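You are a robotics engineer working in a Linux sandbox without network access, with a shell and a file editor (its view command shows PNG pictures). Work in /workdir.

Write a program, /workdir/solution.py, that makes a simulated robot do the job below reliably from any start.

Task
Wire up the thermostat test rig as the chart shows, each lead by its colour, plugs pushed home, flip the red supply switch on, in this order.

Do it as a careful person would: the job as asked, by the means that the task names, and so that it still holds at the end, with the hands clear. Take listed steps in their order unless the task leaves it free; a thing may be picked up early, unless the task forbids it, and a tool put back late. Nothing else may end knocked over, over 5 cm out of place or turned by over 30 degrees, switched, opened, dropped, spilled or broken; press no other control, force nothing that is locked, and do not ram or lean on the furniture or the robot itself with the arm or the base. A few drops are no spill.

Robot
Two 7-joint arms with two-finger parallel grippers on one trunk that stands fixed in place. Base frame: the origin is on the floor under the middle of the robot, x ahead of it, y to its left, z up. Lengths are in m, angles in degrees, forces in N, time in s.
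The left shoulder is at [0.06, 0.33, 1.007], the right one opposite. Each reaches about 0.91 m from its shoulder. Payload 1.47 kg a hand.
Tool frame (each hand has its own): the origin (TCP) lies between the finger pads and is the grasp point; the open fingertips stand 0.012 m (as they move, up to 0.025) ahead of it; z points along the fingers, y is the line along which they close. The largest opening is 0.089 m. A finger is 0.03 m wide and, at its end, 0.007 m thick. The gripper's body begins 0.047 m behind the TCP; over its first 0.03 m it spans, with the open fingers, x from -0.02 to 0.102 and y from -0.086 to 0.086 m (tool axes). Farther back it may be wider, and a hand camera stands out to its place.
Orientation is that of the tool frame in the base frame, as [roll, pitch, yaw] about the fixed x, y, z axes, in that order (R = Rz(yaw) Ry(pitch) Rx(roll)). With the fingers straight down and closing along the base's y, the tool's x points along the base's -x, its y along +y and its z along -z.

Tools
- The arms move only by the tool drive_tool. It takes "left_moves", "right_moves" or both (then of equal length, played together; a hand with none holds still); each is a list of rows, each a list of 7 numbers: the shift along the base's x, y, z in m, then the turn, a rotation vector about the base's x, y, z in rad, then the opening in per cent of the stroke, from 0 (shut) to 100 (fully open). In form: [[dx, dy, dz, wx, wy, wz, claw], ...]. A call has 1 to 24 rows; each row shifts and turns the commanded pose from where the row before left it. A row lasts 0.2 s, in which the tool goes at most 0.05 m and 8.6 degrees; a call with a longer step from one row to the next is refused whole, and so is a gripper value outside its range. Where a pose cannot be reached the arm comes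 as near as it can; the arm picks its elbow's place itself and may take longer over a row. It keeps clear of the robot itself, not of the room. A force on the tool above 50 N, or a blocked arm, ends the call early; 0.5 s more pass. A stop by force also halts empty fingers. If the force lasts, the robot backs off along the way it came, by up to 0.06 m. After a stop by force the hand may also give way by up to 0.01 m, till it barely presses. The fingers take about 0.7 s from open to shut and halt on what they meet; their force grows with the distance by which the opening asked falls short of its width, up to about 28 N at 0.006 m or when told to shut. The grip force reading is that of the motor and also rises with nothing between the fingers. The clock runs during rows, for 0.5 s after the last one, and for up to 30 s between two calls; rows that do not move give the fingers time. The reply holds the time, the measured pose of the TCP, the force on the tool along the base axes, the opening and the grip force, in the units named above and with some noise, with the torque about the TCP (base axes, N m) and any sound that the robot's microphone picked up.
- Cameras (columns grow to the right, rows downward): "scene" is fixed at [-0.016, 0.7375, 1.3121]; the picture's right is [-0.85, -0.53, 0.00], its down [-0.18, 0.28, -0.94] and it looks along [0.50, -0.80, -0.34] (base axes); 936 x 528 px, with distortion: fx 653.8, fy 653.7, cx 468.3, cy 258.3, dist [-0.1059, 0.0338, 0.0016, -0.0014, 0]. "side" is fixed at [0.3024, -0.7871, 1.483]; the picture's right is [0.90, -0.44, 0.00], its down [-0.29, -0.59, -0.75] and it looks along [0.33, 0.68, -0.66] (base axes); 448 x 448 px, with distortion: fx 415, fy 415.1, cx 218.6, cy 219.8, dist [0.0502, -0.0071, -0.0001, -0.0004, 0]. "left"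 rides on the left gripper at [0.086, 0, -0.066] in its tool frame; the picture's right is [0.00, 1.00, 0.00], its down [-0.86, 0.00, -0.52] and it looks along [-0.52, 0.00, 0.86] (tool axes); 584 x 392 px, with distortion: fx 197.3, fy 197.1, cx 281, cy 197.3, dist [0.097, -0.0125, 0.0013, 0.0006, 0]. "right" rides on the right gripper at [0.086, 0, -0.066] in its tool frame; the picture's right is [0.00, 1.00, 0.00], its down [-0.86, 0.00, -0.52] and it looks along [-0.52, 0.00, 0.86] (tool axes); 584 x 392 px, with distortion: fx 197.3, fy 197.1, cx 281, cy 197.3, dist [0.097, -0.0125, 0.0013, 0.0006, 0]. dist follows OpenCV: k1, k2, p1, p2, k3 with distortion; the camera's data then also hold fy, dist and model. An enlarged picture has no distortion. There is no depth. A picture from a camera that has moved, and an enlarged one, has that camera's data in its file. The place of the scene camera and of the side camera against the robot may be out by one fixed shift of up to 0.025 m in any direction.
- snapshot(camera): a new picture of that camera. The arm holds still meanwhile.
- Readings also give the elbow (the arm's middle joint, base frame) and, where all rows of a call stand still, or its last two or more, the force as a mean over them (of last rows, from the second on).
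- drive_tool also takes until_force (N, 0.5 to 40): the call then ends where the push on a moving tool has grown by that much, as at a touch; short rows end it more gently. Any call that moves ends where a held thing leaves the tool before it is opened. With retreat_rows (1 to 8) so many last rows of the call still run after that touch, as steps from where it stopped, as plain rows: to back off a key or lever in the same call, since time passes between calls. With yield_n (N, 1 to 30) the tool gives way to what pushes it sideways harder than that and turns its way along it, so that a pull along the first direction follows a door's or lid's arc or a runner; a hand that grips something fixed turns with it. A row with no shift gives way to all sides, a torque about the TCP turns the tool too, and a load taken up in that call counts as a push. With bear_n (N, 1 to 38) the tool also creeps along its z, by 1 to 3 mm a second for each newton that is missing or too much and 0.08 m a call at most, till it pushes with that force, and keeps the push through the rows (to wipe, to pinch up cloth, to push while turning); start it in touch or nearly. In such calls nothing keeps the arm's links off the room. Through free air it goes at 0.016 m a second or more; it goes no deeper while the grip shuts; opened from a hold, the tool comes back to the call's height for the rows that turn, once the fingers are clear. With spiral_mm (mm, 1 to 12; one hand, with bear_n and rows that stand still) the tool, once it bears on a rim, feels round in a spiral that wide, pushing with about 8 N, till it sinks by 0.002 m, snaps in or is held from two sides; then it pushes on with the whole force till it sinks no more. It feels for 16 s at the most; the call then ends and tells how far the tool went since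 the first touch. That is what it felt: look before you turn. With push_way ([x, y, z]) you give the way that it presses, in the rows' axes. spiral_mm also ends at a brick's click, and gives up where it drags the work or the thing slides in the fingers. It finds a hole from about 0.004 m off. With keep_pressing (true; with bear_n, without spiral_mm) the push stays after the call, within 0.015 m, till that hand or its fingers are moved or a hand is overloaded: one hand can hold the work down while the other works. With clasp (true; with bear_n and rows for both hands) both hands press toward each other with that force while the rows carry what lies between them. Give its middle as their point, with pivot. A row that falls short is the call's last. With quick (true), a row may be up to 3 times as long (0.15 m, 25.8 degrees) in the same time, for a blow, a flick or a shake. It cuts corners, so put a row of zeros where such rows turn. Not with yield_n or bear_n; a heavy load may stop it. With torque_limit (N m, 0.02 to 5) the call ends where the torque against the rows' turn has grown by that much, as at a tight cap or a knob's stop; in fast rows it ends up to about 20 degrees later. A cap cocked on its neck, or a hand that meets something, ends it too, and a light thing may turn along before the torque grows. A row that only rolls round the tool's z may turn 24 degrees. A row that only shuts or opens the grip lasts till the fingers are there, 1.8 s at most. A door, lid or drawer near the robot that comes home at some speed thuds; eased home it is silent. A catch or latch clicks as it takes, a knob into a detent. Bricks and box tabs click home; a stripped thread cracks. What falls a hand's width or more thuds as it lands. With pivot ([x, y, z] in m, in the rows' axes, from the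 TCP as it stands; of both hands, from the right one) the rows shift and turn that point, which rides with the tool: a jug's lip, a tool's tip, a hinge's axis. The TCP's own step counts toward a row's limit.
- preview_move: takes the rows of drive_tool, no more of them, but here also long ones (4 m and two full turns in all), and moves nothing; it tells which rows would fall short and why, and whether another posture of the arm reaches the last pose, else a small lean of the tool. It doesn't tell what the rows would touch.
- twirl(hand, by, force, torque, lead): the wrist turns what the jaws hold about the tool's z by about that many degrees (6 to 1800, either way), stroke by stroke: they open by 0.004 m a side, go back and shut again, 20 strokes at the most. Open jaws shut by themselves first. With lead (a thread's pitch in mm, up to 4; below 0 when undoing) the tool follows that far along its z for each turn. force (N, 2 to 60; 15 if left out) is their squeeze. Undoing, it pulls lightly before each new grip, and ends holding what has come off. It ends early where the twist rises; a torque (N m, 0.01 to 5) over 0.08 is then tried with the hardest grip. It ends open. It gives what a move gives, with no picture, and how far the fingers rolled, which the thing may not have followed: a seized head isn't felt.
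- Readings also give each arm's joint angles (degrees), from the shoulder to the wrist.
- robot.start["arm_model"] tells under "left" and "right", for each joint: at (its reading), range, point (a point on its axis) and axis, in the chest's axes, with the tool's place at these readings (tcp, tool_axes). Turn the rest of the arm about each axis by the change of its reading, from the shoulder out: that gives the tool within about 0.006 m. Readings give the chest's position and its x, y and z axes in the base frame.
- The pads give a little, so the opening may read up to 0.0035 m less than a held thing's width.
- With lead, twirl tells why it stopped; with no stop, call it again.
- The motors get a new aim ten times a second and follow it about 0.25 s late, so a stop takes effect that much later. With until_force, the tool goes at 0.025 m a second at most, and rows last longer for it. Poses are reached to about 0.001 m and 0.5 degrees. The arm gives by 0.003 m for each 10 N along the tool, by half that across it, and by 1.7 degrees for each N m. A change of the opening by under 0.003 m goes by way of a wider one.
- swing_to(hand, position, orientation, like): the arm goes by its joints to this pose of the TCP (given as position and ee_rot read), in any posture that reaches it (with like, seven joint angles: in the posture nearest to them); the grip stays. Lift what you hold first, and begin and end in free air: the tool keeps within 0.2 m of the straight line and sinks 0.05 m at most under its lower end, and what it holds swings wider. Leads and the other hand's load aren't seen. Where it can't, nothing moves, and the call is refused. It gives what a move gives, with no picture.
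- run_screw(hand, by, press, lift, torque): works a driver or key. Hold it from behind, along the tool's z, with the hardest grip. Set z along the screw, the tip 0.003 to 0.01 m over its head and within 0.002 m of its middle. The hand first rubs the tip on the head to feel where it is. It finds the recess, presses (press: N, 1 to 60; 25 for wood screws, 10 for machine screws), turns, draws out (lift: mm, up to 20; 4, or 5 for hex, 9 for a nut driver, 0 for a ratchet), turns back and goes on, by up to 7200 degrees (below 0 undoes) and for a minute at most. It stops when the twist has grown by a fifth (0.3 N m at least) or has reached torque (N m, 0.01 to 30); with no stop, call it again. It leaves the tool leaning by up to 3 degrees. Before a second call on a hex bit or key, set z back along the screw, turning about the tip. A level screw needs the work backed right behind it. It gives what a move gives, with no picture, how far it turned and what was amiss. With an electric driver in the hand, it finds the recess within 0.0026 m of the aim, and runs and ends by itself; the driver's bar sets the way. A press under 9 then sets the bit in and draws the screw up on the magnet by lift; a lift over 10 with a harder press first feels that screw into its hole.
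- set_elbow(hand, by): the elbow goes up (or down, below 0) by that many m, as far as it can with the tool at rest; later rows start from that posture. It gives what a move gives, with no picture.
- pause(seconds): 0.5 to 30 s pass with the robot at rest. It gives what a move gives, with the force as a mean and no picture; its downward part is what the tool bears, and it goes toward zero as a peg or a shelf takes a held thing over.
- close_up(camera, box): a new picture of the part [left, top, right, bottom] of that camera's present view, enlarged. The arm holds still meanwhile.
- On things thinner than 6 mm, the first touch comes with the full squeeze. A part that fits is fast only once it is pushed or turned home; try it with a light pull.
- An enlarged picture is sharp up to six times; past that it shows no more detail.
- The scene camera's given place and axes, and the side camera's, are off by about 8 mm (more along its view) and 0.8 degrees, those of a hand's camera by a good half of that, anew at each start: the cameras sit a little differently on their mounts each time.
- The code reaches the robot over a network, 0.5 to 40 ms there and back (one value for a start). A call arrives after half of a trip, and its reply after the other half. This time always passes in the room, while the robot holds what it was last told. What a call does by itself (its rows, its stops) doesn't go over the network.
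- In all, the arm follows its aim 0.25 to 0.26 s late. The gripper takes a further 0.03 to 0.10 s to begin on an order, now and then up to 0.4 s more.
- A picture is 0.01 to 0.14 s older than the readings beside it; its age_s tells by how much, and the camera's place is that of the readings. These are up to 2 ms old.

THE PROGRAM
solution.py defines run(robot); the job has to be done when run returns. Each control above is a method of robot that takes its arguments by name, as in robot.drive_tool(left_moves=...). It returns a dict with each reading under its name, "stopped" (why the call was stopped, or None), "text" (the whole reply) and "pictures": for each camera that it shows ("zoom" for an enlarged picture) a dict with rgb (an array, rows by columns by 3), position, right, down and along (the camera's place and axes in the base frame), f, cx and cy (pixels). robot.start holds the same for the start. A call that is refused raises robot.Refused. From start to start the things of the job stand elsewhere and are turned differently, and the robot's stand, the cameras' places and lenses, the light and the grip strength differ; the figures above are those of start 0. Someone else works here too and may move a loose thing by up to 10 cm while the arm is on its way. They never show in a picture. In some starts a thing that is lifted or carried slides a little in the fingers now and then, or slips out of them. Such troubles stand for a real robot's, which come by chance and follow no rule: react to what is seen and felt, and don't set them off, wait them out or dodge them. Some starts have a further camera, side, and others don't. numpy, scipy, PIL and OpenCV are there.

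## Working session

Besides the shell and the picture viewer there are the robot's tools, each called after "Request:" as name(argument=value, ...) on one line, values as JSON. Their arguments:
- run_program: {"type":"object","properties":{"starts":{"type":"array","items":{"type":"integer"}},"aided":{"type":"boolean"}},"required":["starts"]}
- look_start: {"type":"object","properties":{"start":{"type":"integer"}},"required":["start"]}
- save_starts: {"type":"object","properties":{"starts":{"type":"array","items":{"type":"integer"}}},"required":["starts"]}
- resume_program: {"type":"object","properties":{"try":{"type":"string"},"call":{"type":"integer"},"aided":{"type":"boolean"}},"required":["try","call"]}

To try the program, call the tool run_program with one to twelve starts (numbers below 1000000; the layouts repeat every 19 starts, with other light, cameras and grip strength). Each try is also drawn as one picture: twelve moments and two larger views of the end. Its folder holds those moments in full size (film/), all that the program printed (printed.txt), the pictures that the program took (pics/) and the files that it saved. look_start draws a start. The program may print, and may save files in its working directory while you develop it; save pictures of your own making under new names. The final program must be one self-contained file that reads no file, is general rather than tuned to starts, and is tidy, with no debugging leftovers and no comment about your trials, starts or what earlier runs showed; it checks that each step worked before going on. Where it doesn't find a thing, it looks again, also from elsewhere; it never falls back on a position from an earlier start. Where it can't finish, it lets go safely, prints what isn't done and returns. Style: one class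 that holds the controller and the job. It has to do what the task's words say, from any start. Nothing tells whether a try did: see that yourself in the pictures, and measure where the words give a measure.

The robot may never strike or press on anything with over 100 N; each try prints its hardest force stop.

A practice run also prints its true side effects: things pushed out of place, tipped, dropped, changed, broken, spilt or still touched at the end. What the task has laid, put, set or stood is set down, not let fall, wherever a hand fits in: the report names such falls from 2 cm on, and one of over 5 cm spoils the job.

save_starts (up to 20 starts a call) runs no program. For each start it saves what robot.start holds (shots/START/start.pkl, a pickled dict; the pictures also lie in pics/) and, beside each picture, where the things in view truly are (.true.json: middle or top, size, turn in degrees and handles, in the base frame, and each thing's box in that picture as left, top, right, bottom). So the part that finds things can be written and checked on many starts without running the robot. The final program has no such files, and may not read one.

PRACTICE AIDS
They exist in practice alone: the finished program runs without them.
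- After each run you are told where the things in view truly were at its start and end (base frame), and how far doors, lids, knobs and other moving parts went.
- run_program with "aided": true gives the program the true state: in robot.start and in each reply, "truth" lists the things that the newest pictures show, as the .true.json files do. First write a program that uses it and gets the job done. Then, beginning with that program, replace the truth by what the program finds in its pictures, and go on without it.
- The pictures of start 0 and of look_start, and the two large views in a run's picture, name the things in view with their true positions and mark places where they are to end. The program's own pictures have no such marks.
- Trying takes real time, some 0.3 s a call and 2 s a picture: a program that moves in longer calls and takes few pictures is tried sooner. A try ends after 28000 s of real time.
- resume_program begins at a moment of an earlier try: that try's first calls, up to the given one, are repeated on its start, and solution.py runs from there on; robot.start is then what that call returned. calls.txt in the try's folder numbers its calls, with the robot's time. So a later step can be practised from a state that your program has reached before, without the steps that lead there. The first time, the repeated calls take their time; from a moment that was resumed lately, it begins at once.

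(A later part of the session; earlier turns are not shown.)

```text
start 218: the program ran to its end; ended at 871 s after 591 calls; force stops 0; side effects: none; picture: runs/034_start218/film.png
truly, at the start (base frame, m): red lead middle [0.524, -0.051, 0.743]; red plug middle [0.515, 0.169, 0.747], turned 93.0 degrees; red plug middle [0.532, -0.271, 0.746], turned 162.0 degrees; white lead middle [0.425, 0.037, 0.743]; white plug middle [0.446, 0.258, 0.746], turned 97.0 degrees; white plug middle [0.402, -0.185, 0.746], turned 90.0 degrees; orange lead middle [0.506, 0.027, 0.743]; orange plug middle [0.528, 0.246, 0.746], turned -161.0 degrees; orange plug middle [0.473, -0.191, 0.746], turned 76.0 degrees; blue lead middle [0.565, -0.044, 0.743]; blue plug middle [0.548, 0.175, 0.746], turned 120.0 degrees; blue plug middle [0.582, -0.264, 0.746], turned 118.0 degrees; green lead middle [0.475, -0.037, 0.743]; green plug middle [0.473, 0.183, 0.746], turned 130.0 degrees; green plug middle [0.494, -0.256, 0.746], turned 84.0 degrees; red supply switch middle [0.659, 0.228, 0.825], turned to -12.0 degrees (shut -12.0, open 12.0)
truly, at the end (base frame, m): red lead middle [0.504, 0.148, 0.762]; red plug middle [0.615, 0.228, 0.786], turned -169.0 degrees; red plug middle [0.615, 0.071, 0.786], turned -159.0 degrees; white lead middle [0.502, 0.092, 0.763]; white plug middle [0.617, 0.137, 0.786], turned -89.0 degrees; white plug middle [0.617, 0.038, 0.786], turned 144.0 degrees; orange lead middle [0.51, -0.035, 0.761]; orange plug middle [0.615, 0.006, 0.786], turned -121.0 degrees; orange plug middle [0.615, -0.131, 0.786], turned -64.0 degrees; blue lead middle [0.508, -0.116, 0.761]; blue plug middle [0.615, -0.028, 0.785], turned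 -156.0 degrees; blue plug middle [0.615, -0.215, 0.786], turned -42.0 degrees; green lead middle [0.513, -0.175, 0.764]; green plug middle [0.615, -0.061, 0.786], turned -13.0 degrees; green plug middle [0.615, -0.292, 0.786], turned -19.0 degrees; red supply switch middle [0.661, 0.228, 0.825], turned to 12.0 degrees (shut -12.0, open 12.0)
truly, parts that move: red supply switch turns from -12 (shut) to 12 (open) degrees: -12 at the start, -12 to 12 on the way, 12 at the end
                                                                                                                                                                                                                                                                                                                                                                                                                                                                                                                                                                                                                                                                                                                                                                                                                                                                                                                                                                                                                                                                                                                                                                                                                                                                                                                                                                                                                                                                                                                                                                                                                                                                                                                                                                                                                                                                                                                                                                                           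                                                                                                                                                                                                                                                                                                                                                                                                                                                                                                                               
RESULT home 10 switch True tries [1, 1, 1, 1, 5, 1, 1, 2, 2, 1] pics 112

start 212: the program ran to its end; ended at 725 s after 497 calls; force stops 0; side effects: none; picture: runs/034_start212/film.png
truly, at the start (base frame, m): red lead middle [0.526, -0.112, 0.743]; red plug middle [0.503, 0.107, 0.747], turned 99.0 degrees; red plug middle [0.539, -0.332, 0.746], turned -33.0 degrees; white lead middle [0.399, -0.118, 0.743]; white plug middle [0.394, 0.105, 0.746], turned 105.0 degrees; white plug middle [0.403, -0.34, 0.746], turned 97.0 degrees; orange lead middle [0.5, -0.003, 0.743]; orange plug middle [0.527, 0.214, 0.746], turned 129.0 degrees; orange plug middle [0.467, -0.22, 0.746], turned 92.0 degrees; blue lead middle [0.583, -0.111, 0.743]; blue plug middle [0.594, 0.109, 0.746], turned 113.0 degrees; blue plug middle [0.571, -0.331, 0.746], turned 111.0 degrees; green lead middle [0.439, -0.085, 0.743]; green plug middle [0.438, 0.136, 0.746], turned 110.0 degrees; green plug middle [0.439, -0.305, 0.746], turned 99.0 degrees; red supply switch middle [0.659, 0.178, 0.825], turned to -12.0 degrees (shut -12.0, open 12.0)
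truly, at the end (base frame, m): red lead middle [0.511, 0.094, 0.766]; red plug middle [0.615, 0.178, 0.785], turned -176.0 degrees; red plug middle [0.615, 0.021, 0.786], turned -80.0 degrees; white lead middle [0.501, 0.041, 0.763]; white plug middle [0.617, 0.087, 0.786], turned 93.0 degrees; white plug middle [0.617, -0.012, 0.786], turned 25.0 degrees; orange lead middle [0.511, -0.082, 0.762]; orange plug middle [0.615, -0.044, 0.786], turned -142.0 degrees; orange plug middle [0.615, -0.181, 0.786], turned 75.0 degrees; blue lead middle [0.508, -0.169, 0.761]; blue plug middle [0.615, -0.078, 0.785], turned -118.0 degrees; blue plug middle [0.615, -0.265, 0.786], turned -73.0 degrees; green lead middle [0.512, -0.228, 0.766]; green plug middle [0.615, -0.111, 0.785], turned -175.0 degrees; green plug middle [0.615, -0.342, 0.787], turned -180.0 degrees; red supply switch middle [0.661, 0.178, 0.825], turned to 12.0 degrees (shut -12.0, open 12.0)
truly, parts that move: red supply switch turns from -12 (shut) to 12 (open) degrees: -12 at the start, -12 to 12 on the way, 12 at the end
                                                                                                                                                                                                                                                                                                                                                                                                                                                                                                                                                                                                                                                                                                                                                                                                                                                                                                                                                                                                                                                                                                                                                                                                                                                                                                                                         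                                                                                                                                                                                                                                                                                                                                                                                                                                                                                                                                                                                                                                                                                                                                                                                                                                                                                                                                                                                                                                                                                                                                                                                  
RESULT home 10 switch True tries [1, 3, 1, 1, 1, 1, 1, 2, 1, 1] pics 98
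```

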